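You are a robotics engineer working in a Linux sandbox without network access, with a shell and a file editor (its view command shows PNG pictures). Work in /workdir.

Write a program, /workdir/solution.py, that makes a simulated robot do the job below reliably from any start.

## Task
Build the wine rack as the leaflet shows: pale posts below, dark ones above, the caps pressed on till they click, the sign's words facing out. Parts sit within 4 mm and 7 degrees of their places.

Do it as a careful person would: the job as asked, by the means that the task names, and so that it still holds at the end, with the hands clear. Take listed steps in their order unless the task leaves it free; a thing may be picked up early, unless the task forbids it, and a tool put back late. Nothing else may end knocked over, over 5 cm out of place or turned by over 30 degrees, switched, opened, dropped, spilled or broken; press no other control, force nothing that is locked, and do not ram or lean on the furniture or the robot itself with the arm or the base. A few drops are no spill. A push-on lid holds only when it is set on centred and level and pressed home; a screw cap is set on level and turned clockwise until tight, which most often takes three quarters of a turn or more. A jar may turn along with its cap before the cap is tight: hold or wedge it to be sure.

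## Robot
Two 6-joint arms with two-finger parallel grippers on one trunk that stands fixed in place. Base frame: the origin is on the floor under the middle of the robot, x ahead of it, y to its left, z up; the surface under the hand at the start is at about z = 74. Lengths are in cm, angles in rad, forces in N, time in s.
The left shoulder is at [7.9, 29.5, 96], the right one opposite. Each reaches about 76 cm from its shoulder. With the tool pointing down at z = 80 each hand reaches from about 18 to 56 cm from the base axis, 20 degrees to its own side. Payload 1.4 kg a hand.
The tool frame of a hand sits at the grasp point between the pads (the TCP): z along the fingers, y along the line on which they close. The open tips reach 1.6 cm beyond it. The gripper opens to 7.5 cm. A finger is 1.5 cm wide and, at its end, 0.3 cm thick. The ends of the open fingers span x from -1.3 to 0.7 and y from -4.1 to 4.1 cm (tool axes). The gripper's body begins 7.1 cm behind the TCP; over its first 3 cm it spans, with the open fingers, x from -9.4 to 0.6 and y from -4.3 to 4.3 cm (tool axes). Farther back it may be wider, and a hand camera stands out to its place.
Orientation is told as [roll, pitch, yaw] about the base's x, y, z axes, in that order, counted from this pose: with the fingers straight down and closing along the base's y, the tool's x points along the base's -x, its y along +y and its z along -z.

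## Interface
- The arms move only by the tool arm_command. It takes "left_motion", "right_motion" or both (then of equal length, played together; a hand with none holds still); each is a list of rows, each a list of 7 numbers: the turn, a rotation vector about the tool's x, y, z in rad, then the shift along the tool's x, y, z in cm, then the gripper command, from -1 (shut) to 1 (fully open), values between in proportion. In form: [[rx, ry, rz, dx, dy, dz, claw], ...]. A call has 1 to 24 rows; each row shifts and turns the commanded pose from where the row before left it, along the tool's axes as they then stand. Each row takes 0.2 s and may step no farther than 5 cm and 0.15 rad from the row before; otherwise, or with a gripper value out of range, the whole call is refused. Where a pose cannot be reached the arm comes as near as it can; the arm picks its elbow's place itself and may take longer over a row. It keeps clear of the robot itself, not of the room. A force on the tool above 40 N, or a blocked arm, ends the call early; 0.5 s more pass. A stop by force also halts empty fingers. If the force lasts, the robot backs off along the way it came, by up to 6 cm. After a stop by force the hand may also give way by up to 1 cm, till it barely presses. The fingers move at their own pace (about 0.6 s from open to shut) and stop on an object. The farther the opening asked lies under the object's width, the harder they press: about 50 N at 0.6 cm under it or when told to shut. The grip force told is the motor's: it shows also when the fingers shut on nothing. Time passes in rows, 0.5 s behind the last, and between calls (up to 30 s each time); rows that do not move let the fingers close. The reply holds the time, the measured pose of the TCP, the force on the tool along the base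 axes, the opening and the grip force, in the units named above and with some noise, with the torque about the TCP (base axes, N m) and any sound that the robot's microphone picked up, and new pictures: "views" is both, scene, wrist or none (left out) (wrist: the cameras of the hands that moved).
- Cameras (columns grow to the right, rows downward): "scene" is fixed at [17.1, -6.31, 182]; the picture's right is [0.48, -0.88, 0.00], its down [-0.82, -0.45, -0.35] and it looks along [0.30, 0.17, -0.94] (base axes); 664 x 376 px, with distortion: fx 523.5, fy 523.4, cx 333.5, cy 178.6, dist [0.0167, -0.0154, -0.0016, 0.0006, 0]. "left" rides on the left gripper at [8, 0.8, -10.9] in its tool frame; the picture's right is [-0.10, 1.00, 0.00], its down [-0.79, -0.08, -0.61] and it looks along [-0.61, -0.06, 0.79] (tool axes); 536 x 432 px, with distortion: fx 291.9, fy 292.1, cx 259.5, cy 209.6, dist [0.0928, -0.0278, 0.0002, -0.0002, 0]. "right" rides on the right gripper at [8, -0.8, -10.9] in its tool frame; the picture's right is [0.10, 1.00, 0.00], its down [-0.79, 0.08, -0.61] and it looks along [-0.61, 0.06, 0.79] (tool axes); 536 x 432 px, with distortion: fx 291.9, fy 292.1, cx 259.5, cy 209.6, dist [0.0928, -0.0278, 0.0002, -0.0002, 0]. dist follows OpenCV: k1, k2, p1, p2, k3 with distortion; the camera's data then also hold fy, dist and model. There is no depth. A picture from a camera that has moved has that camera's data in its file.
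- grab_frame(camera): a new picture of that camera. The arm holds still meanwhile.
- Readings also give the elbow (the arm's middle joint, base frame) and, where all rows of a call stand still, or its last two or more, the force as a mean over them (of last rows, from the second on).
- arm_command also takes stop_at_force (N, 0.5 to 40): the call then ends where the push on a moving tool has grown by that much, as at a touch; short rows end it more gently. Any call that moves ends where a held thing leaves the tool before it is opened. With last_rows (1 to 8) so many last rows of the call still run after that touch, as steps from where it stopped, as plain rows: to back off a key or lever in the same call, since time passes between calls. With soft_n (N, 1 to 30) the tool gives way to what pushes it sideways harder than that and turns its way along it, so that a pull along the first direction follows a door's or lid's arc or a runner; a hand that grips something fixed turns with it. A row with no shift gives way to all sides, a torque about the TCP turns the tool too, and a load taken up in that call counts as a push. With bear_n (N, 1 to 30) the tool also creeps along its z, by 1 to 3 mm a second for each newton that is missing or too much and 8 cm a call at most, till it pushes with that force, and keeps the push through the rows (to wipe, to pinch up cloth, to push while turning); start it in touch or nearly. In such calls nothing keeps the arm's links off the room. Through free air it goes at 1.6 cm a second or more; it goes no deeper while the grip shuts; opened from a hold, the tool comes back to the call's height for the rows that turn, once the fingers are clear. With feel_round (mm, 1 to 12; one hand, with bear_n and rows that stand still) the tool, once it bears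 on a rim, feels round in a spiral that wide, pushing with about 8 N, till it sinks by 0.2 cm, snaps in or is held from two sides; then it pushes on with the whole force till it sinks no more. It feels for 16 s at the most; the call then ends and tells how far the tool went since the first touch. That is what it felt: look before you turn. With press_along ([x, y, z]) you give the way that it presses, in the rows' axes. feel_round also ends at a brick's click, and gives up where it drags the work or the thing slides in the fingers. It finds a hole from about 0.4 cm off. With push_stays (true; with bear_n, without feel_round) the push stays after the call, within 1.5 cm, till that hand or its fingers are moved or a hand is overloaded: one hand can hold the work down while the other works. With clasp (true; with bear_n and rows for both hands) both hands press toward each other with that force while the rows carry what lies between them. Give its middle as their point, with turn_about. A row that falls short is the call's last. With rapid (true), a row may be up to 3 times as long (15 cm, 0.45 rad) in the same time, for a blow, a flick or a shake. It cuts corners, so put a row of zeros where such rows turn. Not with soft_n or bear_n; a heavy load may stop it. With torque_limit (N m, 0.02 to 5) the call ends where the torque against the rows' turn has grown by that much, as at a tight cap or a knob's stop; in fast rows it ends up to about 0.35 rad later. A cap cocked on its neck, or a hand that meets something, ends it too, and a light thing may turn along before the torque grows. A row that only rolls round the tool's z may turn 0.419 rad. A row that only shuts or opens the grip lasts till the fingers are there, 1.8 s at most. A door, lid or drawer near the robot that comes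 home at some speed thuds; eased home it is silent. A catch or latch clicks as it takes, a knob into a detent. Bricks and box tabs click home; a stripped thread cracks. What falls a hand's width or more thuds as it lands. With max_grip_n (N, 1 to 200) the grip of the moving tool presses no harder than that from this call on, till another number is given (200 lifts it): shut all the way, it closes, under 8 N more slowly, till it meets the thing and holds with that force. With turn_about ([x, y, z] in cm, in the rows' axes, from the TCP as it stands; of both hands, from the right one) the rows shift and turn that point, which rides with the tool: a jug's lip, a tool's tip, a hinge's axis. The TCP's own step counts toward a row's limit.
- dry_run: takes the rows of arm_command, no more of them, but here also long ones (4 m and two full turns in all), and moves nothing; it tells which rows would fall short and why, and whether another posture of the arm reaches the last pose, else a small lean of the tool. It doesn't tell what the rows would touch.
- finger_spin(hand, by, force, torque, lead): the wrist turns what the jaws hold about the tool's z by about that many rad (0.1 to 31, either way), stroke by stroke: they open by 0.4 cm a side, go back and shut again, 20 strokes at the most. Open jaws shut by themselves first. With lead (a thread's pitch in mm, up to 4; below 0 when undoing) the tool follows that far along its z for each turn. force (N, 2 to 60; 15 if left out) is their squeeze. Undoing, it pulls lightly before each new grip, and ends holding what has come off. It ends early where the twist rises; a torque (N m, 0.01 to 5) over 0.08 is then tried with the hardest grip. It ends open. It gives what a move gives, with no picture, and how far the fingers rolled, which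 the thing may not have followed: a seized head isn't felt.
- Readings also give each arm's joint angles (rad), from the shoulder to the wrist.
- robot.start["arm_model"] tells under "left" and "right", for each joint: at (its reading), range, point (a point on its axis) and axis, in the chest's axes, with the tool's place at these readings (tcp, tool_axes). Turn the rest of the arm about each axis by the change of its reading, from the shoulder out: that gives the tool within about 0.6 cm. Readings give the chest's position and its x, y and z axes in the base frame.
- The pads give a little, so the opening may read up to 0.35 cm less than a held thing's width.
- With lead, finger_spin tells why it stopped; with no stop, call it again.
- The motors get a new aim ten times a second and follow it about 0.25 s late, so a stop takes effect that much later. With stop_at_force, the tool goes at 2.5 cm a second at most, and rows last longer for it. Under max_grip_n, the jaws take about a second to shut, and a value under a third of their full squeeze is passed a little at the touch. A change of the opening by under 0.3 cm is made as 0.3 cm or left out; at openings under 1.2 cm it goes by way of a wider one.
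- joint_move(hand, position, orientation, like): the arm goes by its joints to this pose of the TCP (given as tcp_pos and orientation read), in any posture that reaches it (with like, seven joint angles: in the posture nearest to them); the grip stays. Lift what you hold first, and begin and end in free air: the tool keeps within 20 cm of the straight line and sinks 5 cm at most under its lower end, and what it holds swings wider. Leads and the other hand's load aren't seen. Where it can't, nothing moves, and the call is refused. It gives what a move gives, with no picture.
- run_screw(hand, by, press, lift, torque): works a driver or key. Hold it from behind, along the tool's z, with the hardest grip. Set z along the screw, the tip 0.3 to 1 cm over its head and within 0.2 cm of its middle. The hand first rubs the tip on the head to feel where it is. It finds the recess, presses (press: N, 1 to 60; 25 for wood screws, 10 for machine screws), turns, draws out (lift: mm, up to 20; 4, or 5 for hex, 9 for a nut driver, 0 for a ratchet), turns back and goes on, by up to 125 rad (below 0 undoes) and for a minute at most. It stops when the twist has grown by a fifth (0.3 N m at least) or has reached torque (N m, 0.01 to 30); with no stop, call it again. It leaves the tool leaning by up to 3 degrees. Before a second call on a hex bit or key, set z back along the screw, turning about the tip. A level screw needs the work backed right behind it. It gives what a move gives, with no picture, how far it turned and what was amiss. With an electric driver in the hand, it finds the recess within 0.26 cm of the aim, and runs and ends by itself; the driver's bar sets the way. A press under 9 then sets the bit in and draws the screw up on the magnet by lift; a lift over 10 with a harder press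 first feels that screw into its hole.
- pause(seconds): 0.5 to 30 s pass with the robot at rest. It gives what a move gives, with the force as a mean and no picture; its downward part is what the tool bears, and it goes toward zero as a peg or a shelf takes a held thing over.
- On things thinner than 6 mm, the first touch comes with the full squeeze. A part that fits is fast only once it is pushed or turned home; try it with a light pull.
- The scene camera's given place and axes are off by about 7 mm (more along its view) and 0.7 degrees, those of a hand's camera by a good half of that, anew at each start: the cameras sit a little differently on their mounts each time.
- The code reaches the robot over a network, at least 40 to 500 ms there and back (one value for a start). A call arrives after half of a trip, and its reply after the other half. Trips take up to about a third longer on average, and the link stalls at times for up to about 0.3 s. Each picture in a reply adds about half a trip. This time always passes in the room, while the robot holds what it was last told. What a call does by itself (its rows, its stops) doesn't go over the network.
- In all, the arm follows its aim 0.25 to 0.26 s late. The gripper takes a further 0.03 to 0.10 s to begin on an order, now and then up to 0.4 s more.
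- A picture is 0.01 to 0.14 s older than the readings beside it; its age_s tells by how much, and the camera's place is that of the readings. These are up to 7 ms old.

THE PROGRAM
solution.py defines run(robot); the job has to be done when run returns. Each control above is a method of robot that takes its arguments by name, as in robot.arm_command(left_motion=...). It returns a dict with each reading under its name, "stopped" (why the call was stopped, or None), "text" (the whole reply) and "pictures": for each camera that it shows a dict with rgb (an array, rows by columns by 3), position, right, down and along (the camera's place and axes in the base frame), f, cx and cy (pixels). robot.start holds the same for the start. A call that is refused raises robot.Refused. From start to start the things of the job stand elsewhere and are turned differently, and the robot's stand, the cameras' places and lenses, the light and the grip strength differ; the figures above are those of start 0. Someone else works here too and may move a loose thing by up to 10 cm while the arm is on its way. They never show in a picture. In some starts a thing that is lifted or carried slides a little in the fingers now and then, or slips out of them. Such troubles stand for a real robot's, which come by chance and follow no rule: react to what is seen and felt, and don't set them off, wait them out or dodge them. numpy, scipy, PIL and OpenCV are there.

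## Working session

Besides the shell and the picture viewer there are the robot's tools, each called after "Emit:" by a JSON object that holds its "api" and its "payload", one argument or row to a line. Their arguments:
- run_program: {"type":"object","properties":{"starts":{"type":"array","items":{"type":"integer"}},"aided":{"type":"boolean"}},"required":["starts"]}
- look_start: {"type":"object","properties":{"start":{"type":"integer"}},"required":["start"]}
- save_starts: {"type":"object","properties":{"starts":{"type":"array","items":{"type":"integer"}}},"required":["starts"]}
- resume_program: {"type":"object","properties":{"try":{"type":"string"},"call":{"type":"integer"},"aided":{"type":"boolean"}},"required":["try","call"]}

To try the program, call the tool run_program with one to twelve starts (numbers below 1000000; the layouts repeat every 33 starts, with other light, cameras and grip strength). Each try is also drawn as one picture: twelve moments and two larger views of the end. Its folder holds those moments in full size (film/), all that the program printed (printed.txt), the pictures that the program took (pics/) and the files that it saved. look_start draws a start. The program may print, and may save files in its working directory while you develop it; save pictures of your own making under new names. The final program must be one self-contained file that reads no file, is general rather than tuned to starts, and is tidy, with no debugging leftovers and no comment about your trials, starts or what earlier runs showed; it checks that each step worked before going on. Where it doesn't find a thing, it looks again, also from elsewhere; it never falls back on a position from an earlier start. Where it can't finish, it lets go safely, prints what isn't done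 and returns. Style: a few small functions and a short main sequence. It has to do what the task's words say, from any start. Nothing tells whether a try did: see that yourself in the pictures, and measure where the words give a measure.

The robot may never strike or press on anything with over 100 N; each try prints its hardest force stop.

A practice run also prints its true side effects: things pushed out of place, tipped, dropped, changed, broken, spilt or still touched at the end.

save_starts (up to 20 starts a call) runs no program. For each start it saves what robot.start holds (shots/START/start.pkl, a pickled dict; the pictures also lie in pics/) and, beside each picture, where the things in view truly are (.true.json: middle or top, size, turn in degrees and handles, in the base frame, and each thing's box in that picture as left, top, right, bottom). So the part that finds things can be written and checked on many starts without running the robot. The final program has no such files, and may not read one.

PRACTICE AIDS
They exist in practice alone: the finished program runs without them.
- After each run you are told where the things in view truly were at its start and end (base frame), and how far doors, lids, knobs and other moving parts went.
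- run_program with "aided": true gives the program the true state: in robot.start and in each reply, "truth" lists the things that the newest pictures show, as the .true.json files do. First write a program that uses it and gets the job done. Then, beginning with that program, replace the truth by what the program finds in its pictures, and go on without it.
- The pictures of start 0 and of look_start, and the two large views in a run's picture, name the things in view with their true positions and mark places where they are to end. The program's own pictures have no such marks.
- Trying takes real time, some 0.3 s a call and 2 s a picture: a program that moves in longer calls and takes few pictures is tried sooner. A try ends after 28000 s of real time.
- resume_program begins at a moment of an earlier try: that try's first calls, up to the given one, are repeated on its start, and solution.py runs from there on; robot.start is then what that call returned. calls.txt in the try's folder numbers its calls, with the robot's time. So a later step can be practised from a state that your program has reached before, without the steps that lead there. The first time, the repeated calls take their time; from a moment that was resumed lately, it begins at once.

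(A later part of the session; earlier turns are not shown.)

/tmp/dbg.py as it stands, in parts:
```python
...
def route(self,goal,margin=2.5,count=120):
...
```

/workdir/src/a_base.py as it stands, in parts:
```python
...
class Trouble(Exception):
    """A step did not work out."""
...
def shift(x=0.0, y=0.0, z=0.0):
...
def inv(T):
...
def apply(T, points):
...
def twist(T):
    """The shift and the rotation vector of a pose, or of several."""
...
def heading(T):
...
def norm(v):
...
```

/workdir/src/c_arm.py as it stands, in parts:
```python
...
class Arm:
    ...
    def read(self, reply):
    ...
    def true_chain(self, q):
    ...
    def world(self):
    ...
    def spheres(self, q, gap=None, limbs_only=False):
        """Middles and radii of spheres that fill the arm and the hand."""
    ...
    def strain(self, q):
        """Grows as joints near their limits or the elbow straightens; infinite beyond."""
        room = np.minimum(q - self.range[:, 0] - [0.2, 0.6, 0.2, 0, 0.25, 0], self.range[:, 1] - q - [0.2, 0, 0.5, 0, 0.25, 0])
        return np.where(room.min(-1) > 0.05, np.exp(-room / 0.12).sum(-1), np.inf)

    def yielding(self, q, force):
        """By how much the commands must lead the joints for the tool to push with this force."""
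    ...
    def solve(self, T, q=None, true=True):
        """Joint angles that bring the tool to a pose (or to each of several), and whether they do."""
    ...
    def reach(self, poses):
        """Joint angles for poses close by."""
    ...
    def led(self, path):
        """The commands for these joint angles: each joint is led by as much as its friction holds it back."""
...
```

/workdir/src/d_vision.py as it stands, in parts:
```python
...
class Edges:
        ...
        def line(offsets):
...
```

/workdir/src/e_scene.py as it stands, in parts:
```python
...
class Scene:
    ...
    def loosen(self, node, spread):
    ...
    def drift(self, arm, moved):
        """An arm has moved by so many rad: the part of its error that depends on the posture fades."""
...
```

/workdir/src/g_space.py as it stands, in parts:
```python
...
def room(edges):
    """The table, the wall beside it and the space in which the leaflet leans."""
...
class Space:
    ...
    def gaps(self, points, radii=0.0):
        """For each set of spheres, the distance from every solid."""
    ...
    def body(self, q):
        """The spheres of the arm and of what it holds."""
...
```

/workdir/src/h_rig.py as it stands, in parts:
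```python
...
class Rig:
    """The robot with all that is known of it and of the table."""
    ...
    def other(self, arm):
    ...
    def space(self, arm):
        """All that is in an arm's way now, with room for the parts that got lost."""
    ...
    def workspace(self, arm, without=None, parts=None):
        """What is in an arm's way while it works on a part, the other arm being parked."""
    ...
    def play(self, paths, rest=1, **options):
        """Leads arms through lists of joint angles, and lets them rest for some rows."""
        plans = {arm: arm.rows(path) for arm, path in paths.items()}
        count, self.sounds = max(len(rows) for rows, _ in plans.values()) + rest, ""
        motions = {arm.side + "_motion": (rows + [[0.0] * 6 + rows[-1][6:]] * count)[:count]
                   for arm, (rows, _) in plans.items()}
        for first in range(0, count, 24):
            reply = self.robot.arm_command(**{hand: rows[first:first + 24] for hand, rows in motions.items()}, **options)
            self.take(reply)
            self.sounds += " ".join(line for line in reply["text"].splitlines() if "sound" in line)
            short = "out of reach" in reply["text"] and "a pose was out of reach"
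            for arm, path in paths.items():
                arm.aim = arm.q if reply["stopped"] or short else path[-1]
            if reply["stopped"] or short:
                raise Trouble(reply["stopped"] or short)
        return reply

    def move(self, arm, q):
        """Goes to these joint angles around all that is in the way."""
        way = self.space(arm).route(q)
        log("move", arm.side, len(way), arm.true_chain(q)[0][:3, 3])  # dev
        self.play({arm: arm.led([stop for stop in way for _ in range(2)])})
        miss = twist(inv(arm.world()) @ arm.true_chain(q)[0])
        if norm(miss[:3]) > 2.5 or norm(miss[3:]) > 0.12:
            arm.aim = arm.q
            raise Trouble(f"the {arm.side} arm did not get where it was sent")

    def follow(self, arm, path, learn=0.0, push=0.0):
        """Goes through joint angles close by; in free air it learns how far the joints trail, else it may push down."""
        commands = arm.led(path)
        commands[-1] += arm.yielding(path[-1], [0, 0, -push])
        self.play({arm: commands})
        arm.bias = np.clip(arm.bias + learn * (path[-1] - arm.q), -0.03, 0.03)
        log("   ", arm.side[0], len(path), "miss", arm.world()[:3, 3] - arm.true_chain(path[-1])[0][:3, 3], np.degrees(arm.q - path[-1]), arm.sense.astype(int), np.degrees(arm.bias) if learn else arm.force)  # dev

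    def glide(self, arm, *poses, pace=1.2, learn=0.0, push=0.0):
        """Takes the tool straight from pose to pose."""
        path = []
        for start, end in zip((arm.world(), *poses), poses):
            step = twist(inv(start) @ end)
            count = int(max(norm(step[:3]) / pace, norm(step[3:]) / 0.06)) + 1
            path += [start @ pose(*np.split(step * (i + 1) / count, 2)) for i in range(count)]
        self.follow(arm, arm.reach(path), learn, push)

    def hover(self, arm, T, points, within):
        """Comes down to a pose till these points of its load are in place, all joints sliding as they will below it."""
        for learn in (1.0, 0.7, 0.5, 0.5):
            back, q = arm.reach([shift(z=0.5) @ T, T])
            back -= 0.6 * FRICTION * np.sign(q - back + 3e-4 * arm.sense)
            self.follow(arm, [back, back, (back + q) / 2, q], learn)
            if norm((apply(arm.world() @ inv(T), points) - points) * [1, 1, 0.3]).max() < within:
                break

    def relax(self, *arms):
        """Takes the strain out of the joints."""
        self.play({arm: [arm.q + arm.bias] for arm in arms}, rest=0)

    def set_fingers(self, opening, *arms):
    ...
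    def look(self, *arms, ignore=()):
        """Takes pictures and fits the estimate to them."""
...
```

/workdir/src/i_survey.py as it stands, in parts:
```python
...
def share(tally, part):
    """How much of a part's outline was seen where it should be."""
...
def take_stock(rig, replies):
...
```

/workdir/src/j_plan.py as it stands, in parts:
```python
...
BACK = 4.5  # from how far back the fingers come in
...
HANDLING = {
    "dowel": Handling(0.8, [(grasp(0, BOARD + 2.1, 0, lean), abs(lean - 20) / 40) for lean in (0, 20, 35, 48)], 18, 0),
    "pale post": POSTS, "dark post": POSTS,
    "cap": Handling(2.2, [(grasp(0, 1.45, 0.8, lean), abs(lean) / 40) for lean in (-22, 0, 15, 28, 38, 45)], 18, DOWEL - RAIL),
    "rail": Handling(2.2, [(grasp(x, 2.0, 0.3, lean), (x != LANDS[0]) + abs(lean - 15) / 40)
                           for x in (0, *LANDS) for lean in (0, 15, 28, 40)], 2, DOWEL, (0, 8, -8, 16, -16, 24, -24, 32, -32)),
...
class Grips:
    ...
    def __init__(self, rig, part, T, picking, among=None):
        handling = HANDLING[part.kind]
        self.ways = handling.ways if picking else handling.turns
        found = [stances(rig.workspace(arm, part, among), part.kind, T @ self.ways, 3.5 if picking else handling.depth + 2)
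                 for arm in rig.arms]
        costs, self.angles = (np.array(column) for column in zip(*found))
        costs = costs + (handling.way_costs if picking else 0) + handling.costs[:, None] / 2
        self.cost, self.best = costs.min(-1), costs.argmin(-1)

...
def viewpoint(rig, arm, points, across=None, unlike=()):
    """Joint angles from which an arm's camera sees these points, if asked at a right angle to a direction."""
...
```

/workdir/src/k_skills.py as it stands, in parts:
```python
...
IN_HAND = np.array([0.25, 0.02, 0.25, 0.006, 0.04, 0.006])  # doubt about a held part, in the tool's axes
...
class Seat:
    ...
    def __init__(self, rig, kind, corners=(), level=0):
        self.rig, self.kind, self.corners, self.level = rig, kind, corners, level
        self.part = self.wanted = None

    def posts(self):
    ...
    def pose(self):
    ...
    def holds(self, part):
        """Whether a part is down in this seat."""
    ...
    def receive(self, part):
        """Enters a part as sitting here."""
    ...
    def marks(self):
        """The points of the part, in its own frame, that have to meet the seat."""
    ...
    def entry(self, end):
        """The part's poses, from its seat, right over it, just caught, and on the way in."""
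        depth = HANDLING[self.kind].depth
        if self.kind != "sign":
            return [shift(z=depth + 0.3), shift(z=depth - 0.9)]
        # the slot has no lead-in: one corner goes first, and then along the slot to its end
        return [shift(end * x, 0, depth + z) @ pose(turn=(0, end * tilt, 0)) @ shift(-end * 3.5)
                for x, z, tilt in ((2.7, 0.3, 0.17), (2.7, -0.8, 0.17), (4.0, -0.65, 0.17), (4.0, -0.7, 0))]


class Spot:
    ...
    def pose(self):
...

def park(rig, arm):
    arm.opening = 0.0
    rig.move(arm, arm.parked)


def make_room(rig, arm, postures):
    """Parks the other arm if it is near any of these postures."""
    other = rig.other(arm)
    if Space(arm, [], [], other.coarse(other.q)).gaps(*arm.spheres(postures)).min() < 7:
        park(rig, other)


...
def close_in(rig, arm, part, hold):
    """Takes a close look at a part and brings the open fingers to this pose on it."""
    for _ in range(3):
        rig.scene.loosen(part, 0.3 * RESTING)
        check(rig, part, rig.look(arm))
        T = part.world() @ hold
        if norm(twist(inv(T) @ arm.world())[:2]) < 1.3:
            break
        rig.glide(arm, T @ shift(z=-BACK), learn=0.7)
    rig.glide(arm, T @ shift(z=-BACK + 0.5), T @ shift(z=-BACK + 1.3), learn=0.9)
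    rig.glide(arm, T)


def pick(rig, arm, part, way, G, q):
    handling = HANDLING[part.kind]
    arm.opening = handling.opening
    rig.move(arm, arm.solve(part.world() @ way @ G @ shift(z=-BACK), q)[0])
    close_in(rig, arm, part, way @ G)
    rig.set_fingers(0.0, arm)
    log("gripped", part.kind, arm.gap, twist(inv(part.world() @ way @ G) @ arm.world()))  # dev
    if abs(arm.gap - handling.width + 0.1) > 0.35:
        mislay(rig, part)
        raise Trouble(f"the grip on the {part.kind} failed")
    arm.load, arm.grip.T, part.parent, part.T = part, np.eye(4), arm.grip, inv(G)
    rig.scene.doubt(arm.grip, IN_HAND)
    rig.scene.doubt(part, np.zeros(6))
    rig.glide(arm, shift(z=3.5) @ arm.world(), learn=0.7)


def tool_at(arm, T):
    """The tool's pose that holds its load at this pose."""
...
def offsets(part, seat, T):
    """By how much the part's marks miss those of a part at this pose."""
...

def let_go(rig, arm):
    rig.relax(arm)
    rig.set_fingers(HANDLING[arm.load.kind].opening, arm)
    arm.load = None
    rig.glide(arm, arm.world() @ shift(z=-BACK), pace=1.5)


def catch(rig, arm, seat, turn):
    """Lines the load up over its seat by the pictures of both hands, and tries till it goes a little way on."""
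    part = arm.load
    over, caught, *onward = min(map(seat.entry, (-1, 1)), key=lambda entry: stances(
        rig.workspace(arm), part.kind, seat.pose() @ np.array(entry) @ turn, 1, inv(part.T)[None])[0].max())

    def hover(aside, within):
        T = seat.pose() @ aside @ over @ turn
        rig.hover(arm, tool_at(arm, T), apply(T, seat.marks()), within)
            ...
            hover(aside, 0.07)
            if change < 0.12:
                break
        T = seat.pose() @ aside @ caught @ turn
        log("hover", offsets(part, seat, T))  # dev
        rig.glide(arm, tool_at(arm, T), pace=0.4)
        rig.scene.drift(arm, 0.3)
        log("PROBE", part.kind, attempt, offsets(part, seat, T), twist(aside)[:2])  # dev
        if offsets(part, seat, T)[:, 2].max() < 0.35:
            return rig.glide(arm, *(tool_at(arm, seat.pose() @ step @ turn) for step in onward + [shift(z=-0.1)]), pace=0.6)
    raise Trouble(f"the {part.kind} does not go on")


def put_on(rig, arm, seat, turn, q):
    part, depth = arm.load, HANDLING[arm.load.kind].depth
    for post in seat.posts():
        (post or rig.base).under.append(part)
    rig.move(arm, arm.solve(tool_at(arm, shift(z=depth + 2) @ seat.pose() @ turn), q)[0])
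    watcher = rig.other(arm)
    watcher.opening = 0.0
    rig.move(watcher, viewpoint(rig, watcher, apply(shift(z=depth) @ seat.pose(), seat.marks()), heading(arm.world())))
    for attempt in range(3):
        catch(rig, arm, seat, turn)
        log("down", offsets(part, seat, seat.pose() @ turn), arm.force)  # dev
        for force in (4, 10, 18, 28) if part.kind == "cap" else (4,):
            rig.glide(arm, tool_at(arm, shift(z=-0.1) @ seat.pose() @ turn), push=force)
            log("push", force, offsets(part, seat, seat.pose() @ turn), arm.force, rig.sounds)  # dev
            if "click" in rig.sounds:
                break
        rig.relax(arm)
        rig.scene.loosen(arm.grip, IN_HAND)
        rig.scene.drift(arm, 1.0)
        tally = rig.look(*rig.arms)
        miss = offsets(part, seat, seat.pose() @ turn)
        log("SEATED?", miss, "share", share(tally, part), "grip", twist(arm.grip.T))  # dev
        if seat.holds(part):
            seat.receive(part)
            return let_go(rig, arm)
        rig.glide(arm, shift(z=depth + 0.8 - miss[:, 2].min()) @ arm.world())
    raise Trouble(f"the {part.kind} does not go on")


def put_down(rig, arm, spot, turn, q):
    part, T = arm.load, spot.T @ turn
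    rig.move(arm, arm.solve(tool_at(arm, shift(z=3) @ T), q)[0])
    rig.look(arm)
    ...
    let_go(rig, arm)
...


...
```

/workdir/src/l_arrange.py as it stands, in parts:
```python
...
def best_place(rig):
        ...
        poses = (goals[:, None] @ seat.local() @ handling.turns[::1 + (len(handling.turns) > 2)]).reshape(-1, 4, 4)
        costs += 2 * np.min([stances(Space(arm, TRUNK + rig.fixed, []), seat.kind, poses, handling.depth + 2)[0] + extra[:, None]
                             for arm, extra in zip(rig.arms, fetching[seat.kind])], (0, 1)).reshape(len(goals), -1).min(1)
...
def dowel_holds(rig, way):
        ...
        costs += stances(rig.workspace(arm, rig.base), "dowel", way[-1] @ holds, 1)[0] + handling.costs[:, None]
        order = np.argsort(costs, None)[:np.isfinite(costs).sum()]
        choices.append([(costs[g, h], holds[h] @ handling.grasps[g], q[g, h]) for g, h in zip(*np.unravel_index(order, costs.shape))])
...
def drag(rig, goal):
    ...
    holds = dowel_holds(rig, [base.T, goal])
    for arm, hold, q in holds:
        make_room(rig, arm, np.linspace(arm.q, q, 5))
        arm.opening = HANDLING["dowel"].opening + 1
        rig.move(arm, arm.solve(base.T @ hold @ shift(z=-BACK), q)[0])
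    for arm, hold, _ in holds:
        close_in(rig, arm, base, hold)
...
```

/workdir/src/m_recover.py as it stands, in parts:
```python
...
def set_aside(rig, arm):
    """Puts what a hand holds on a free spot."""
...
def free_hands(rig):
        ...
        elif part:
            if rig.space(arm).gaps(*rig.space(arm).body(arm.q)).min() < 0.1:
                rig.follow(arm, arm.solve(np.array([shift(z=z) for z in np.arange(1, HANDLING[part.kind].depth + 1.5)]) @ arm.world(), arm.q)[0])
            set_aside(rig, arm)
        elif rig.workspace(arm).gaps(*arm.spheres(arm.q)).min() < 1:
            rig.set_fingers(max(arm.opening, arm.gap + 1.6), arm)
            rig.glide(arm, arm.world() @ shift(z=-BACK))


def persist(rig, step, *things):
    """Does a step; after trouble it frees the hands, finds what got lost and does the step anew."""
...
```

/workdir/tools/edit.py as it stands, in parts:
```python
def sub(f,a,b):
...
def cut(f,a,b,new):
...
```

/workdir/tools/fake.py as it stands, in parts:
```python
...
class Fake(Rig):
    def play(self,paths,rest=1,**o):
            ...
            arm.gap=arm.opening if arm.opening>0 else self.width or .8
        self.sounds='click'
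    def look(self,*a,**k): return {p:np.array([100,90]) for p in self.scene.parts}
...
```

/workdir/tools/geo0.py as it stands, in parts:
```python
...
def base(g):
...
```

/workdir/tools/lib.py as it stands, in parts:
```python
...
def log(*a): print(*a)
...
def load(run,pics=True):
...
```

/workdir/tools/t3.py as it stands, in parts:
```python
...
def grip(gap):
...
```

View /workdir/view/a.png

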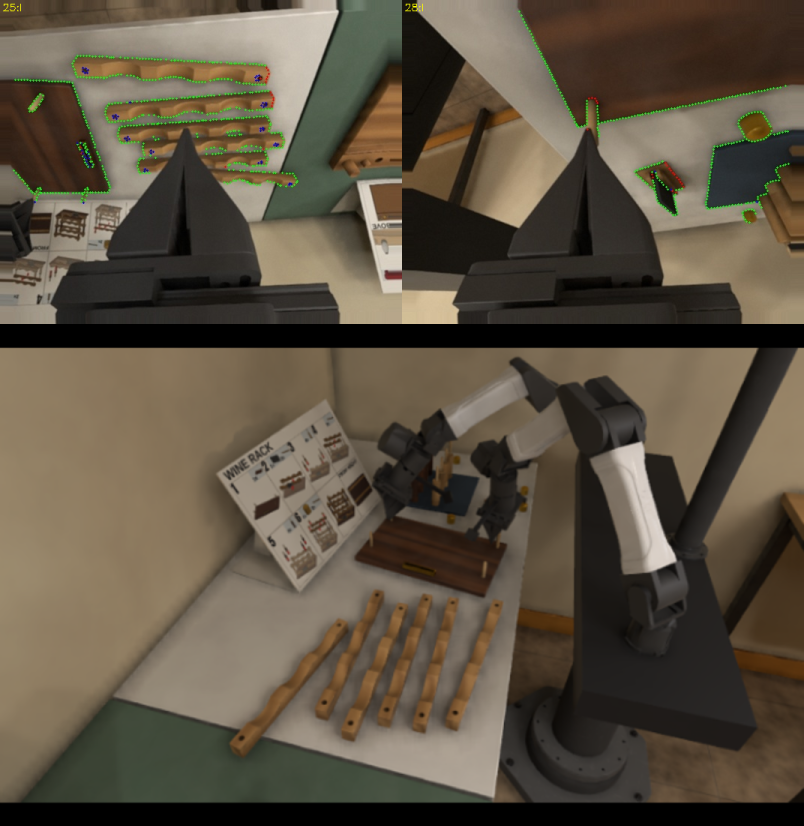

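```bash
cd /workdir && python3 - <<'E'
import sys; sys.path.insert(0,'tools')
from edit import *
sub('h_rig.py','if "sound" in line','if line.startswith("heard")')
cut('h_rig.py','    def move(self','    def follow(','''    def move(self, arm, q, opening=None):
        """Goes to these joint angles around all that is in the way; the fingers open first or close last."""
        arm.opening = max(arm.opening, opening or 0.0)
        way = self.space(arm).route(q)
        log("move", arm.side, len(way), arm.true_chain(q)[0][:3, 3])  # dev
        self.play({arm: arm.led([stop for stop in way for _ in range(2)])})
        miss = twist(inv(arm.world()) @ arm.true_chain(q)[0])
        if norm(miss[:3]) > 3 or norm(miss[3:]) > 0.12:
            arm.aim = arm.q
            raise Trouble(f"the {arm.side} arm did not get where it was sent")
        if opening is not None and opening < arm.opening:
            self.set_fingers(opening, arm)

''')
cut('h_rig.py','    def follow(','        arm.bias = np.clip','''    def follow(self, arm, path, learn=0.0):
        """Goes through joint angles close by; in free air it can learn how far the joints trail."""
        self.play({arm: arm.led(path)})
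''')
sub('h_rig.py','pace=1.2, learn=0.0, push=0.0):','pace=1.2, learn=0.0):')
sub('h_rig.py','self.follow(arm, arm.reach(path), learn, push)','self.follow(arm, arm.reach(path), learn)')
sub('h_rig.py','* [1, 1, 0.3]).max() < within','* [1, 1, 0.2]).max() < within')
sub('h_rig.py','''    def relax(self''','''    def press(self, arm, force):
        """Pushes straight down for a moment."""
        lead = arm.yielding(arm.q, [0, 0, -force])
        self.play({arm: [arm.aim + part * lead for part in (0.4, 0.7, 1, 1, 1, 1, 0.6, 0.3, 0)]})

    def withdraw(self, arm, *steps):
        """Moves the tool by these steps from where it is, as far as it reaches with ease."""
        q, reached = arm.solve(np.array(steps), arm.q)
        path = list(q[np.logical_and.accumulate(reached & np.isfinite(arm.strain(q)))])
        if path:
            self.follow(arm, path)

    def relax(self''')
sub('h_rig.py','''    def withdraw(self, arm, *steps):
        """Moves the tool by these steps from where it is, as far as it reaches with ease."""
        q, reached = arm.solve(np.array(steps), arm.q)
''','''    def withdraw(self, arm, up=0.0, back=0.0):
        """Takes the tool up and back along its fingers, as far as it reaches with ease."""
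        steps = [shift(z=t * up) @ arm.world() @ shift(z=-t * back) for t in np.linspace(0, 1, int(max(up, back) / 1.3) + 2)[1:]]
        q, reached = arm.solve(np.array(steps), arm.q)
''')
cut('k_skills.py','def park(','def make_room','''def park(rig, arm):
    rig.move(arm, arm.parked, 0.0)


''')
sub('k_skills.py','''    arm.opening = handling.opening
    rig.move(arm, arm.solve(part.world() @ way @ G @ shift(z=-BACK), q)[0])''','''    rig.move(arm, arm.solve(part.world() @ way @ G @ shift(z=-BACK), q)[0], handling.opening)''')
cut('k_skills.py','def let_go(','def catch(','''def let_go(rig, arm):
    rig.set_fingers(HANDLING[arm.load.kind].opening, arm)
    arm.load = None
    rig.withdraw(arm, back=6.5)


''')
sub('k_skills.py','return [shift(z=depth + 0.3), shift(z=depth - 0.9)]','return [shift(z=depth + 0.4), shift(z=depth - 1.35)]')
sub('k_skills.py','((2.7, 0.3, 0.17), (2.7, -0.8, 0.17),','((2.7, 0.35, 0.17), (2.7, -1.05, 0.17),')
sub('k_skills.py','if offsets(part, seat, T)[:, 2].max() < 0.35:','if offsets(part, seat, T)[:, 2].max() < 0.5 * (over[2, 3] - caught[2, 3]) - 0.15:')
cut('k_skills.py','def put_on(','def put_down(','''def put_on(rig, arm, seat, turn, q):
    part, depth = arm.load, HANDLING[arm.load.kind].depth
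    for post in seat.posts():
        (post or rig.base).under.append(part)
    over, reached = arm.solve(np.array([tool_at(arm, shift(z=depth + z) @ seat.pose() @ turn) for z in (2.2, 1.7, 1.2)]), q)
    rig.move(arm, over[np.argmax(reached & np.isfinite(arm.strain(over)) | [False, False, True])])
    watcher = rig.other(arm)
    rig.move(watcher, viewpoint(rig, watcher, apply(shift(z=depth) @ seat.pose(), seat.marks()), heading(arm.world())), 0.0)
    for attempt in range(3):
        catch(rig, arm, seat, turn)
        log("down", offsets(part, seat, seat.pose() @ turn), arm.force)  # dev
        for force in (18, 25, 33) if part.kind == "cap" else (3,):
            rig.press(arm, force)
            log("push", force, offsets(part, seat, seat.pose() @ turn), arm.force, rig.sounds)  # dev
            if "snap" in rig.sounds or "click" in rig.sounds:
                seat.clicked = True
                break
        rig.scene.loosen(arm.grip, IN_HAND)
        rig.scene.drift(arm, 1.0)
        tally = rig.look(*rig.arms)
        miss = offsets(part, seat, seat.pose() @ turn)
        log("SEATED?", miss, "share", share(tally, part), "grip", twist(arm.grip.T))  # dev
        if seat.clicked or seat.holds(part) and part.kind != "cap":
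            seat.receive(part)
            return let_go(rig, arm)
        rig.withdraw(arm, up=max(0.5, depth + 0.8 - miss[:, 2].min()))
    raise Trouble(f"the {part.kind} does not go on")


''')
sub('k_skills.py','self.part = self.wanted = None','self.part, self.wanted, self.clicked = None, None, False')
sub('j_plan.py','3.5 if picking else handling.depth + 2)','3.5 if picking else handling.depth + 1.2)')
sub('l_arrange.py','poses, handling.depth + 2)[0]','poses, handling.depth + 2.8)[0]')
sub('c_arm.py','np.exp(-room / 0.12).sum(-1), np.inf)','np.exp(-room / 0.12).sum(-1) + 2.5 * np.exp(-room[..., 2] / 0.25), np.inf)')
sub('l_arrange.py','''    for arm, hold, q in holds:
        make_room(rig, arm, np.linspace(arm.q, q, 5))
        arm.opening = HANDLING["dowel"].opening + 1
        rig.move(arm, arm.solve(base.T @ hold @ shift(z=-BACK), q)[0])
''','''    make_room(rig, rig.arms[0], np.linspace(rig.arms[0].q, holds[0][2], 5))
    for arm, hold, q in holds:
        rig.move(arm, arm.solve(base.T @ hold @ shift(z=-BACK), q)[0], HANDLING["dowel"].opening + 1)
''')
sub('l_arrange.py','        rig.glide(arm, arm.world() @ shift(z=-BACK))\n    check','        rig.withdraw(arm, back=6)\n    check')
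sub('l_arrange.py','''        order = np.argsort(costs, None)''','''        costs += np.abs(apply(way[0], holds[:, :3, 3])[:, 1] - arm.pivots[0, 1]) / 30
        order = np.argsort(costs, None)''')
sub('m_recover.py','''        arm.opening = 0.0
        for _ in range(3):
            rig.move(arm, viewpoint(rig, arm, points, unlike=[view.T for view in views]))''','''        for _ in range(3):
            rig.move(arm, viewpoint(rig, arm, points, unlike=[view.T for view in views]), 0.0)''')
cut('m_recover.py','            if rig.space(arm).gaps(*rig.space(arm).body','def persist','''            if rig.space(arm).gaps(*rig.space(arm).body(arm.q)).min() < 0.1:
                rig.withdraw(arm, up=HANDLING[part.kind].depth + 1)
            set_aside(rig, arm)
        elif arm.gap > arm.opening + 0.3 or rig.workspace(arm).gaps(*arm.spheres(arm.q)).min() < 1:
            rig.set_fingers(min(7.5, max(arm.opening, arm.gap + 1.6)), arm)
            rig.withdraw(arm, back=6.5)


''')
s=open('tools/fake.py').read().replace("self.sounds='click'","self.sounds='click' if any(a.load and a.load.kind=='cap' for a in self.arms) else ''"); open('tools/fake.py','w').write(s)
E
cat > /tmp/mk.py <<'E'
import sys; sys.path.insert(0,'/workdir/tools')
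from lib import *
import lib,types
lib.log=lambda *a:None
for run in sys.argv[1:]:
    L=load(run); s=int(run.split('start')[1])%33; rig=Rig(types.SimpleNamespace(start=L[0])); take_stock(rig,[d for d in L[1:22] if d['pictures']][:6])
    print(s,[p.kind for p in rig.missing])
    pickle.dump(dict(parts=[(p.kind,p.T) for p in rig.scene.parts],edges=rig.edges),open(f'/workdir/view/layout{s}.pkl','wb'))
E
cp /tmp/mk.py tools/mklayout.py; cp /tmp/c.py tools/cmds.py; cp /tmp/dbg.py tools/dbg.py
(python3 tools/mklayout.py 017_start10 > /tmp/f1.txt 2>&1; python3 tools/fake.py 10 0 2 3 4 7 12 >> /tmp/f1.txt 2>&1) & (python3 tools/mklayout.py 017_start25 > /tmp/f2.txt 2>&1; python3 tools/fake.py 25 13 15 23 29 30 32 >> /tmp/f2.txt 2>&1); wait; cat /tmp/f1.txt /tmp/f2.txt | cut -c1-130
```

```text
10 []
BASE [39.58  9.27] -90.0 to [42.  6.] -115.0 26.4
10 ok 22 sL3 rR4 rL6 pL1 pL2 pR2 pR1 rL5 rR2 rL2 dR2 dR1 dR1 dR0 rL3 rR2 rL4 rR2 cL4 cL4 cR3 cR3 88s sim 711s
BASE [48.76 10.6 ] -95.5 to [42.  9.] -70.5 28.0
0 ok 19 sR3 rL5 rL5 pR2 pR2 pR2 pR1 rL2 rL2 dR2 dR1 dR1 dR0 rL2 rL3 cL3 cR5 cL3 cR4 53s sim 635s
BASE [40.9  11.36] 84.2 to [40. 12.] 72.2 25.0
2 ok 21 sL2 cR4 rR5 rL4 pL1 pR2 pR2 pL1 rL2 rL2 dL1 dL2 dR1 dR0 rL5 rR2 rL3 cL3 cL4 cR3 cR3 75s sim 699s
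BASE [48.92  2.4 ] 171.5 to [42.  3.] -176.5 24.2
3 ok 19 sR3 rR5 rL2 pR1 pR1 pR1 pR1 rL2 rL1 dR1 dR1 dR1 dR0 rL3 rL3 cL4 cR4 cR4 cR3 55s sim 629s
BASE [35.48 12.69] -90.0 to [35.48 12.69] -90.0 24.1
4 ok 20 sL3 cL2 rL4 rL6 pL1 pR2 pR1 pR1 rL2 rL2 dL2 dL2 dR0 dR0 rL3 rL2 cL4 cL4 cR4 cR3 65s sim 656s
BASE [46.34 -2.23] -89.1 to [36. -6.] -89.1 24.5
7 ok 21 cR2 cR3 sR3 rL4 rL6 pR1 pR1 pR1 pR1 rL2 rL1 dR1 dR1 dR1 dR0 rL3 rL4 cR6 cR4 cR4 cR3 50s sim 693s
BASE [36.37 -5.51] -179.7 to [36.37 -5.51] -179.7 23.7
TROUBLE no cap is to be seen
12 no cap is to be seen 18 sR5 rL7 rR3 pR1 pR2 pR2 pR2 rL1 rL2 dR2 dR1 dR1 dR1 rL2 rL5 rR2 cR3 cR3 49s sim 558s
25 []
BASE [39.55  7.38] -89.0 to [36.  9.] -101.0 36.4
TROUBLE a rail cannot be taken out of the way
BASE [39.55  7.38] -89.0 to [36.  9.] -101.0 32.5
BASE [39.55  7.38] -89.0 to [36.  9.] -101.0 32.5
BASE [39.55  7.38] -89.0 to [36.  9.] -101.0 32.5
BASE [39.55  7.38] -89.0 to [36.  9.] -101.0 32.5
BASE [39.55  7.38] -89.0 to [36.  9.] -101.0 32.5
  seat [31.    7.23 75.8 ] [1.21 0.92]
  part [ 23.54 -27.05  74.4 ] -99 [1.48 4.15] 2 18.0
25 a rail cannot be taken out of the way 1 rR2 119s sim 28s
BASE [36.81 12.34] 159.3 to [36.  3.] -175.7 34.3
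13 ok 20 cR5 sR5 rL6 rL3 pL1 pL2 pR2 pL1 rL1 rL1 dR2 dR1 dR1 dR1 rL2 rL2 cL5 cR3 cR5 cR4 73s sim 665s
BASE [45.66  4.5 ] 15.4 to [42.  6.] -9.6 21.3
15 ok 19 sL3 rL4 rL5 pL1 pR1 pR1 pR1 rL2 rL2 dL2 dR1 dR1 dR0 rL2 rL1 cL4 cR3 cL3 cR5 58s sim 633s
BASE [52.46  3.17] 79.0 to [36.  3.] 91.0 27.1
23 ok 21 cR3 cR2 sR3 rL6 rL3 pR1 pR1 pR1 pR1 rL1 rL2 dR1 dR1 dR1 dR1 rL2 rL3 cR6 cR3 cR3 cR3 60s sim 706s
BASE [41.09  9.75] -26.7 to [41.09  9.75] -26.7 22.7
29 ok 19 sL2 rL4 rL5 pL2 pR2 pR1 pR1 rL2 rL1 dL2 dR1 dR1 dR0 rL1 rL3 cL4 cL3 cR4 cR3 48s sim 596s
BASE [42.36 -3.11] -177.0 to [42.36 -3.11] -177.0 24.2
30 ok 20 sR4 rR5 rL3 pR1 pR1 pR1 pR1 rL1 rL3 dR1 dR1 dR1 dR0 rL2 rL5 rR1 cR5 cR4 cR3 cR3 60s sim 625s
BASE [32.36 12.6 ] -99.9 to [38. 12.] -74.9 31.0
32 ok 20 cL2 sL3 rL4 rL6 pL1 pR2 pR1 pR1 rL3 rL2 dL2 dR2 dR1 dR0 rL2 rL2 cL3 cL3 cR4 cR3 40s sim 648s
```

```bash
cd /workdir; ls; wc -l src/*; cat src/a_base.py src/b_parts.py src/c_arm.py
```

```text
dev
pics
runs
shots
solution.py
src
start0
tools
view
   82 src/a_base.py
  112 src/b_parts.py
  178 src/c_arm.py
  193 src/d_vision.py
  119 src/e_scene.py
   58 src/f_find.py
  116 src/g_space.py
  129 src/h_rig.py
  131 src/i_survey.py
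  122 src/j_plan.py
  249 src/k_skills.py
  132 src/l_arrange.py
   67 src/m_recover.py
   38 src/z_main.py
 1726 total
import itertools

import cv2
import numpy as np
from scipy import ndimage
from scipy.optimize import linear_sum_assignment
from scipy.sparse.csgraph import dijkstra
from scipy.spatial.transform import Rotation as Rot


class Trouble(Exception):
    """A step did not work out."""


# ---------------------------------------------------------------- rigid poses (4x4, cm)

DOWN = np.diag([-1.0, 1.0, -1.0, 1.0])


def pose(p=(0, 0, 0), turn=(0, 0, 0)):
    T = np.eye(4)
    T[:3, :3] = cv2.Rodrigues(np.array(turn, float))[0]
    T[:3, 3] = p
    return T


def shift(x=0.0, y=0.0, z=0.0):
    return pose((x, y, z))


def flat(x, y, z, yaw=0.0):
    return pose((x, y, z), (0, 0, yaw))


def pointing(p, yaw, lean):
    """The tool at p, its fingers down and swung forward by lean toward yaw."""
    return flat(*p, yaw) @ pose(turn=(0, -lean, 0)) @ DOWN


def inv(T):
    return np.linalg.inv(T)


def apply(T, points):
    return np.asarray(points, float) @ np.swapaxes(T[..., :3, :3], -1, -2) + (
        T[..., None, :3, 3] if T.ndim > 2 else T[:3, 3])


def rotation_vector(R):
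    v = (R[..., [2, 0, 1], [1, 2, 0]] - R[..., [1, 2, 0], [2, 0, 1]]) / 2
    return unit(v) * np.arctan2(norm(v), (np.einsum("...ii", R) - 1) / 2)[..., None]


def twist(T):
    """The shift and the rotation vector of a pose, or of several."""
    return np.concatenate([T[..., :3, 3], rotation_vector(T[..., :3, :3])], -1)


def skew(v):
    return np.array([[0, -v[2], v[1]], [v[2], 0, -v[0]], [-v[1], v[0], 0]])


def adjoint(T):
    """Turns a small motion in a frame's own axes into one in the base frame."""
    R = T[:3, :3]
    return np.block([[R, skew(T[:3, 3]) @ R], [np.zeros((3, 3)), R]])


def heading(T):
    return np.arctan2(T[1, 0], T[0, 0])


def wrap(angle):
    return (angle + np.pi) % (2 * np.pi) - np.pi


def norm(v):
    return np.linalg.norm(v, axis=-1)


def unit(v):
    return v / np.maximum(norm(v), 1e-9)[..., None]
# ---------------------------------------------------------------- the kit

TABLE = 74.0
WOOD, DARK, BRASS, BLUE, BLACK, GREY, OTHER = range(7)
BOARD, RIM, RAIL, POST, CAP, MAT = 1.8, 2.8, 2.8, 7.4, 2.3, 0.8  # heights
DOWEL = 4.2  # a dowel's free length
ROWS, SPAN, SLOT = (-4.65, 7.35), 14.0, -8.55  # the dowels and the sign's slot on the base
BACKDROP = 200  # flat things are drawn behind all that stands on them
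LANDS = (-4.2, 4.2)  # where a rail has its full height between the scallops


def slab(x0, x1, y0, y1, z0, z1, nx=1, ny=1):
    xs, ys = np.linspace(x0, x1, nx + 1), np.linspace(y0, y1, ny + 1)
    return [np.array(list(itertools.product(xs[i:i + 2], ys[j:j + 2], (z0, z1))))
            for i in range(nx) for j in range(ny)]


def lathe(profile, x=0.0, y=0.0):
    a = np.arange(20) * np.pi / 10
    return [np.vstack([np.c_[x + r * np.cos(a), y + r * np.sin(a), 0 * a + z] for r, z in profile])]


def painted(pieces, paint, behind=0.0):
    """Convex pieces with their colour, and how much farther back than they lie they are drawn."""
    return [(points, paint, behind) for points in pieces]


def dowel(x, y, z):
    top = z + DOWEL
    return painted(lathe([(0.4, z), (0.4, z + RAIL)], x, y)
                   + lathe([(0.4, z + RAIL), (0.4, top - 0.3), (0.25, top)], x, y), WOOD)


def base_pieces():
    pieces = painted(slab(-16, 16, -9.85, 9.85, 0, BOARD, 6, 4), DARK, BACKDROP)
    for x, y in itertools.product((-SPAN, SPAN), ROWS):
        pieces += dowel(x, y, BOARD)
    for s in (-1, 1):
        pieces += painted(slab(-3.95, 3.95, SLOT + 0.4 * s, SLOT + 0.75 * s, RIM, RIM, 3)
                          + slab(3.6 * s, 3.95 * s, SLOT - 0.4, SLOT + 0.4, RIM, RIM), BRASS)
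    return pieces


def rail_pieces():
    u, radius = np.linspace(-2.97, 2.97, 7), 3.98
    xs = np.r_[-15.6, -12.4, u - 8.4, u, u + 8.4, 12.4, 15.6]
    hs = np.r_[RAIL, RAIL, np.tile(RAIL - 1.33 + radius - np.sqrt(radius ** 2 - u ** 2), 3), RAIL, RAIL]
    body = [np.array([(xs[k], y, z) for k in (i, i + 1) for y in (-1.1, 1.1) for z in (0, hs[k])])
            for i in range(len(xs) - 1)]
    return painted(body, WOOD) + painted(lathe([(0.46, RAIL)], -SPAN) + lathe([(0.46, RAIL)], SPAN), DARK, -0.3)


def post_pieces(paint):
    body = sum((lathe([(1.1, POST * i / 3), (1.1, POST * (i + 1) / 3)]) for i in range(3)), [])
    return painted(body, paint) + dowel(0, 0, POST)


class Shape:
    def __init__(self, pieces):
        points, paints, behind = zip(*pieces)
        self.points, self.paints, self.behind = np.vstack(points), np.array(paints), np.array(behind)
        self.ends = np.cumsum([0] + [len(p) for p in points])
        self.middles = np.array([p.mean(0) for p in points])
        self.level = np.array([np.ptp(p[:, 2]) == 0 for p in points])


SHAPES = {kind: Shape(pieces) for kind, pieces in {
    "base": base_pieces(),
    "rail": rail_pieces(),
    "pale post": post_pieces(WOOD),
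    "dark post": post_pieces(DARK),
    "cap": painted(lathe([(1.1, 0)] + [(1.1 * np.cos(a), 1.75 + 0.55 * np.sin(a)) for a in (0, 0.5, 1, 1.5)]), BRASS),
    "sign": painted(slab(-3.5, 3.5, -0.3, 0.3, 0, 1.05, 3) + slab(-3.5, 3.5, -0.3, 0.3, 1.05, 4.2, 3), BLACK),
    "stand": painted(slab(-4.5, 4.5, -2.05, 2.05, 0, 0.4, 2), WOOD, BACKDROP)
    + painted(slab(-3.75, 3.75, -0.9, -0.5, 0.4, 1.45, 3) + slab(-3.75, 3.75, 0.5, 0.9, 0.4, 1.45, 3), WOOD),
    "mat": painted(slab(-10.4, 10.4, -9, 9, 0, MAT, 4, 3), BLUE, BACKDROP),
}.items()}


class Frame:
    """A pose that is being estimated, given in the frame of its parent (none: the robot's base)."""

    def __init__(self, T, parent=None):
        self.T, self.parent = T, parent

    def world(self):
        return self.T if self.parent is None else self.parent.world() @ self.T

    def slopes(self):
        return adjoint(self.world())

    def state(self):
        return self.T

    def restore(self, T, step):
        self.T = T @ pose(step[:3], step[3:])


class Part(Frame):
    def __init__(self, kind, T):
        super().__init__(T)
        self.kind, self.shape = kind, SHAPES[kind]
        self.under = []  # the parts that are set on it

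    def covered(self):
        """Which of its pieces lie inside or right under the parts that are set on it."""
        hidden = np.zeros(len(self.shape.paints), bool)
        for other in self.under:
            x, y, z = apply(inv(other.world()) @ self.world(), self.shape.middles).T
            low, high = other.shape.points.min(0), other.shape.points.max(0)
            hidden |= (low[0] < x) & (x < high[0]) & (np.abs(y) < 0.5) & (-0.2 < z) & (z < min(high[2], RAIL) - 0.2)
        return hidden
# ---------------------------------------------------------------- the arms

JOINTS = [0, 1, 3, 4, 5, 6]
# What is unknown of an arm: joint offsets, their drift with posture, sag under gravity, its stand.
OFFSET, DRIFT, SAG, STAND = (slice(6 * i, 6 * i + 6) for i in range(4))
ARM_DOUBT = np.r_[[0.04] * 6, np.radians([0.12, 0.12, 0.12, 0.15, 0.15, 0.15]),
                  0, 0.02, 0.02, 0.02, 0.02, 0, [0.7] * 3, [0.02] * 3]
STIFFNESS = np.array([80, 80, 80, 11, 11, 10]) * 100.0  # N cm for each rad that a joint trails its command
FRICTION = np.radians([0.3, 0.62, 0.62, 0.48, 0.47, 0.42])  # how far a joint trails before it moves
FINGERTIP = np.array([0.64, 0, 1.6])
FINGER = np.array([(1.6, -0.7, 0.3), (-5.2, -8.2, 2.35), (-7.2, -9.4, 2.7)])  # z, the back edge's x, thickness


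def gripper_pieces(gap):
    finger = np.array([(x, y + gap / 2, z) for z, back, thick in FINGER for x in (back, 0.65) for y in (0, thick)])
    return [finger, finger * [1, -1, 1]] + slab(-9.4, 0.6, -4.3, 4.3, -10.1, -6.3)


def finger_spheres():
    """Spheres (x, y, z, radius) that fill a shut finger."""
    for z in (1.15, 0.2, -1.0, -2.4, -4.0, -5.8):
        back, thick = (np.interp(-z, -FINGER[:, 0], FINGER[:, i]) for i in (1, 2))
        radius = max(0.45, thick / 2 + 0.1)
        for x in np.linspace(back + radius, 0.65 - radius, int((0.65 - back) / (1.7 * radius)) + 1):
            yield x, thick / 2, z, radius


FINGER_SPHERES = np.array(list(finger_spheres()))
HAND_SPHERES = np.array([(x, y, -8.6, 2.0) for x in (-7.6, -4.4, -1.2) for y in (-2.6, 0, 2.6)]
                        + [(-4.4, 0, -12.5, 3.6), (1, 0, -13, 1), (3.5, 0, -13, 1), (6, 0, -13, 1), (9.1, 0, -12.3, 2.6)])


class Arm:
    """One arm: where its motors say it is, and where it truly is by the estimated errors."""

    def __init__(self, side, start):
        model = start["arm_model"][side]
        self.side, self.parent = side, None
        self.chest = shift(*start["chest position"])
        self.axes = unit(np.array(model["axis"], float)[JOINTS])
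        self.pivots = apply(self.chest, np.array(model["point"])[JOINTS])
        self.rest, self.range = np.array(model["at"])[JOINTS], np.array(model["range"])[JOINTS]
        self.tool = self.chest @ pose(model["tcp"], Rot.from_matrix(np.array(model["tool_axes"]).T).as_rotvec())
        self.screws = np.zeros((6, 4, 4))
        for screw, axis, pivot in zip(self.screws, self.axes, self.pivots):
            screw[:3] = np.c_[skew(axis), np.cross(pivot, axis)]
        self.errors = np.zeros(len(ARM_DOUBT))
        self.read(start)
        self.aim, self.opening, self.load = self.q, self.gap, None
        self.bias, self.sense = np.zeros(6), np.zeros(6)
        self.parked = self.solve(pointing((25, 34 * np.sign(self.pivots[0, 1]), 102), 0, 0.15))[0]
        self.grip, self.camera = Frame(np.eye(4), self), Camera(self, start["pictures"][side])

    def read(self, reply):
        T = shift(*reply[self.side + "_tcp_pos"])
        T[:3, :3] = Rot.from_euler("xyz", reply[self.side + "_orientation"]).as_matrix()
        self.reading = T @ DOWN
        self.q = self.solve(self.reading, np.array(reply[self.side + "_joint angles"])[JOINTS], true=False)[0]
        self.gap = reply[self.side + "_finger_gap"]
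        self.force = np.array(reply[self.side + "_wrist_force"])

    def chain(self, q):
        """The tool's pose, the joints' places and their axes for these joint angles."""
        a = (q - self.rest)[..., None, None]
        links = np.eye(4) + np.sin(a) * self.screws + (1 - np.cos(a)) * (self.screws @ self.screws)
        for i in range(1, 6):
            links[..., i, :, :] = links[..., i - 1, :, :] @ links[..., i, :, :]
        R = links[..., :3, :3]
        places = (R @ self.pivots[..., None])[..., 0] + links[..., :3, 3]
        return links[..., 5, :, :] @ self.tool, places, (R @ self.axes[..., None])[..., 0]

    def weights(self, q):
        """How much of the arm's weight bears on each joint, about 1 at most."""
        T, places, axes = self.chain(q)
        levers = (T[..., None, :3, 3] + 2 * places[..., 5:, :]) / 3 - places
        return (levers[..., 0] * axes[..., 1] - levers[..., 1] * axes[..., 0]) / [1, 35, 30, 12, 12, 1]

    def true_chain(self, q):
        e = self.errors
        T, places, axes = self.chain(q + e[OFFSET] + e[DRIFT] + e[SAG] * self.weights(q))
        stand = self.chest @ pose(*np.split(e[STAND], 2)) @ inv(self.chest)
        return stand @ T, apply(stand, places), axes @ stand[:3, :3].T

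    def world(self):
        return self.true_chain(self.q)[0]

    def spheres(self, q, gap=None, limbs_only=False):
        """Middles and radii of spheres that fill the arm and the hand."""
        T, places, _ = self.true_chain(q)
        fingers = FINGER_SPHERES + [0, (self.gap if gap is None else gap) / 2, 0, 0]
        hand = HAND_SPHERES[-5:] if limbs_only else np.vstack([fingers, fingers * [1, -1, 1, 1], HAND_SPHERES])
        limbs = [places[..., i, :] * (1 - t) + places[..., i + 1, :] * t for i in (1, 2) for t in np.arange(6) / 6]
        limbs = np.stack(limbs[2:] + [places[..., i, :] for i in (3, 4, 5)], -2)
        return np.concatenate([apply(T, hand[:, :3]), limbs], -2), np.r_[hand[:, 3], [4.5] * 11, 4, 4]

    def coarse(self, q):
        """Fewer spheres, for the arm as an obstacle."""
        return [(point, max(radius, 1.2)) for i, (point, radius) in enumerate(zip(*self.spheres(q))) if radius > 1.9 or i % 3 == 0]

    def strain(self, q):
        """Grows as joints near their limits or the elbow straightens; infinite beyond."""
        room = np.minimum(q - self.range[:, 0] - [0.2, 0.6, 0.2, 0, 0.25, 0], self.range[:, 1] - q - [0.2, 0, 0.5, 0, 0.25, 0])
        return np.where(room.min(-1) > 0.05, np.exp(-room / 0.12).sum(-1) + 2.5 * np.exp(-room[..., 2] / 0.25), np.inf)

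    def yielding(self, q, force):
        """By how much the commands must lead the joints for the tool to push with this force."""
        T, places, axes = self.true_chain(q)
        return np.cross(axes, T[..., None, :3, 3] - places) @ force / STIFFNESS

    def slopes(self):
        """How the tool moves with each of the errors."""
        _, places, axes = self.true_chain(self.q)
        joints = np.c_[np.cross(places, axes), axes].T
        return np.c_[joints, joints, joints * self.weights(self.q), adjoint(self.chest)]

    def state(self):
        return self.errors

    def restore(self, errors, step):
        self.errors = errors + step

    def solve(self, T, q=None, true=True):
        """Joint angles that bring the tool to a pose (or to each of several), and whether they do."""
        if q is None:
            q = self.guess(T)
        q = np.broadcast_to(q, T.shape[:-2] + (6,))
        slack = 0.03 if true else -0.1
        for _ in range(30):
            now, places, axes = self.true_chain(q) if true else self.chain(q)
            turn = rotation_vector(T[..., :3, :3] @ np.swapaxes(now[..., :3, :3], -1, -2))
            miss = np.concatenate([T[..., :3, 3] - now[..., :3, 3], 20 * turn], -1)
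            if norm(miss).max() < 2e-3:
                break
            J = np.concatenate([np.cross(axes, now[..., None, :3, 3] - places), 20 * axes], -1)
            step = np.linalg.solve(J @ np.swapaxes(J, -1, -2) + 0.5 * np.eye(6), J @ miss[..., None])[..., 0]
            step /= np.maximum(1, np.abs(step).max(-1, keepdims=True) / 0.4)
            q = np.clip(q + step, self.range[:, 0] + slack, self.range[:, 1] - slack)
        return q, norm(miss) < 0.02

    def reach(self, poses):
        """Joint angles for poses close by."""
        q, reached = self.solve(np.array(poses), self.q)
        if not reached[-1]:
            raise Trouble(f"a place is out of the {self.side} arm's reach")
        return q

    def guess(self, T):
        """The upright posture, swung toward a pose and rolled as it is."""
        def angles(T):
            out = T[..., :3, 3] - 15 * T[..., :3, 2] - self.pivots[0]
            swing = np.arctan2(out[..., 1], out[..., 0])
            return swing, wrap(np.arctan2(-T[..., 0, 1], T[..., 1, 1]) - swing)
        (swing, roll), (swing0, roll0) = angles(T), angles(self.tool)
        q = np.broadcast_to(self.rest, T.shape[:-2] + (6,)).copy()
        q[..., 0] += (swing - swing0) * self.axes[0, 2]
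        q[..., 5] += (roll - roll0) * np.sign(self.axes[5, 2])
        return np.clip(q, *self.range.T)

    def led(self, path):
        """The commands for these joint angles: each joint is led by as much as its friction holds it back."""
        commands, last = [], self.q
        for q in path:
            moved = np.abs(q - last) > 0.002
            self.sense, last = np.where(moved, np.sign(q - last), self.sense), np.where(moved, q, last)
            commands.append(q + self.bias + FRICTION * self.sense)
        return commands

    def rows(self, path):
        """arm_command rows that lead through these joint angles, and the angles at each row's end."""
        stops = [self.aim]
        for q in path:
            poses = self.chain(np.linspace(stops[-1], q, 9))[0]
            steps = twist(inv(poses[:-1]) @ poses[1:])
            count = max(norm(steps[:, :3]).max() / 0.56, norm(steps[:, 3:]).max() / 0.0175, np.abs(q - stops[-1]).max() / 0.15)
            stops += list(np.linspace(stops[-1], q, int(count) + 2)[1:])
        poses = self.chain(np.array(stops))[0]
        steps = twist(inv(poses[:-1]) @ poses[1:])
        return [[*map(float, s[3:]), *map(float, s[:3]), self.opening / 3.75 - 1] for s in steps], stops[1:]
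```

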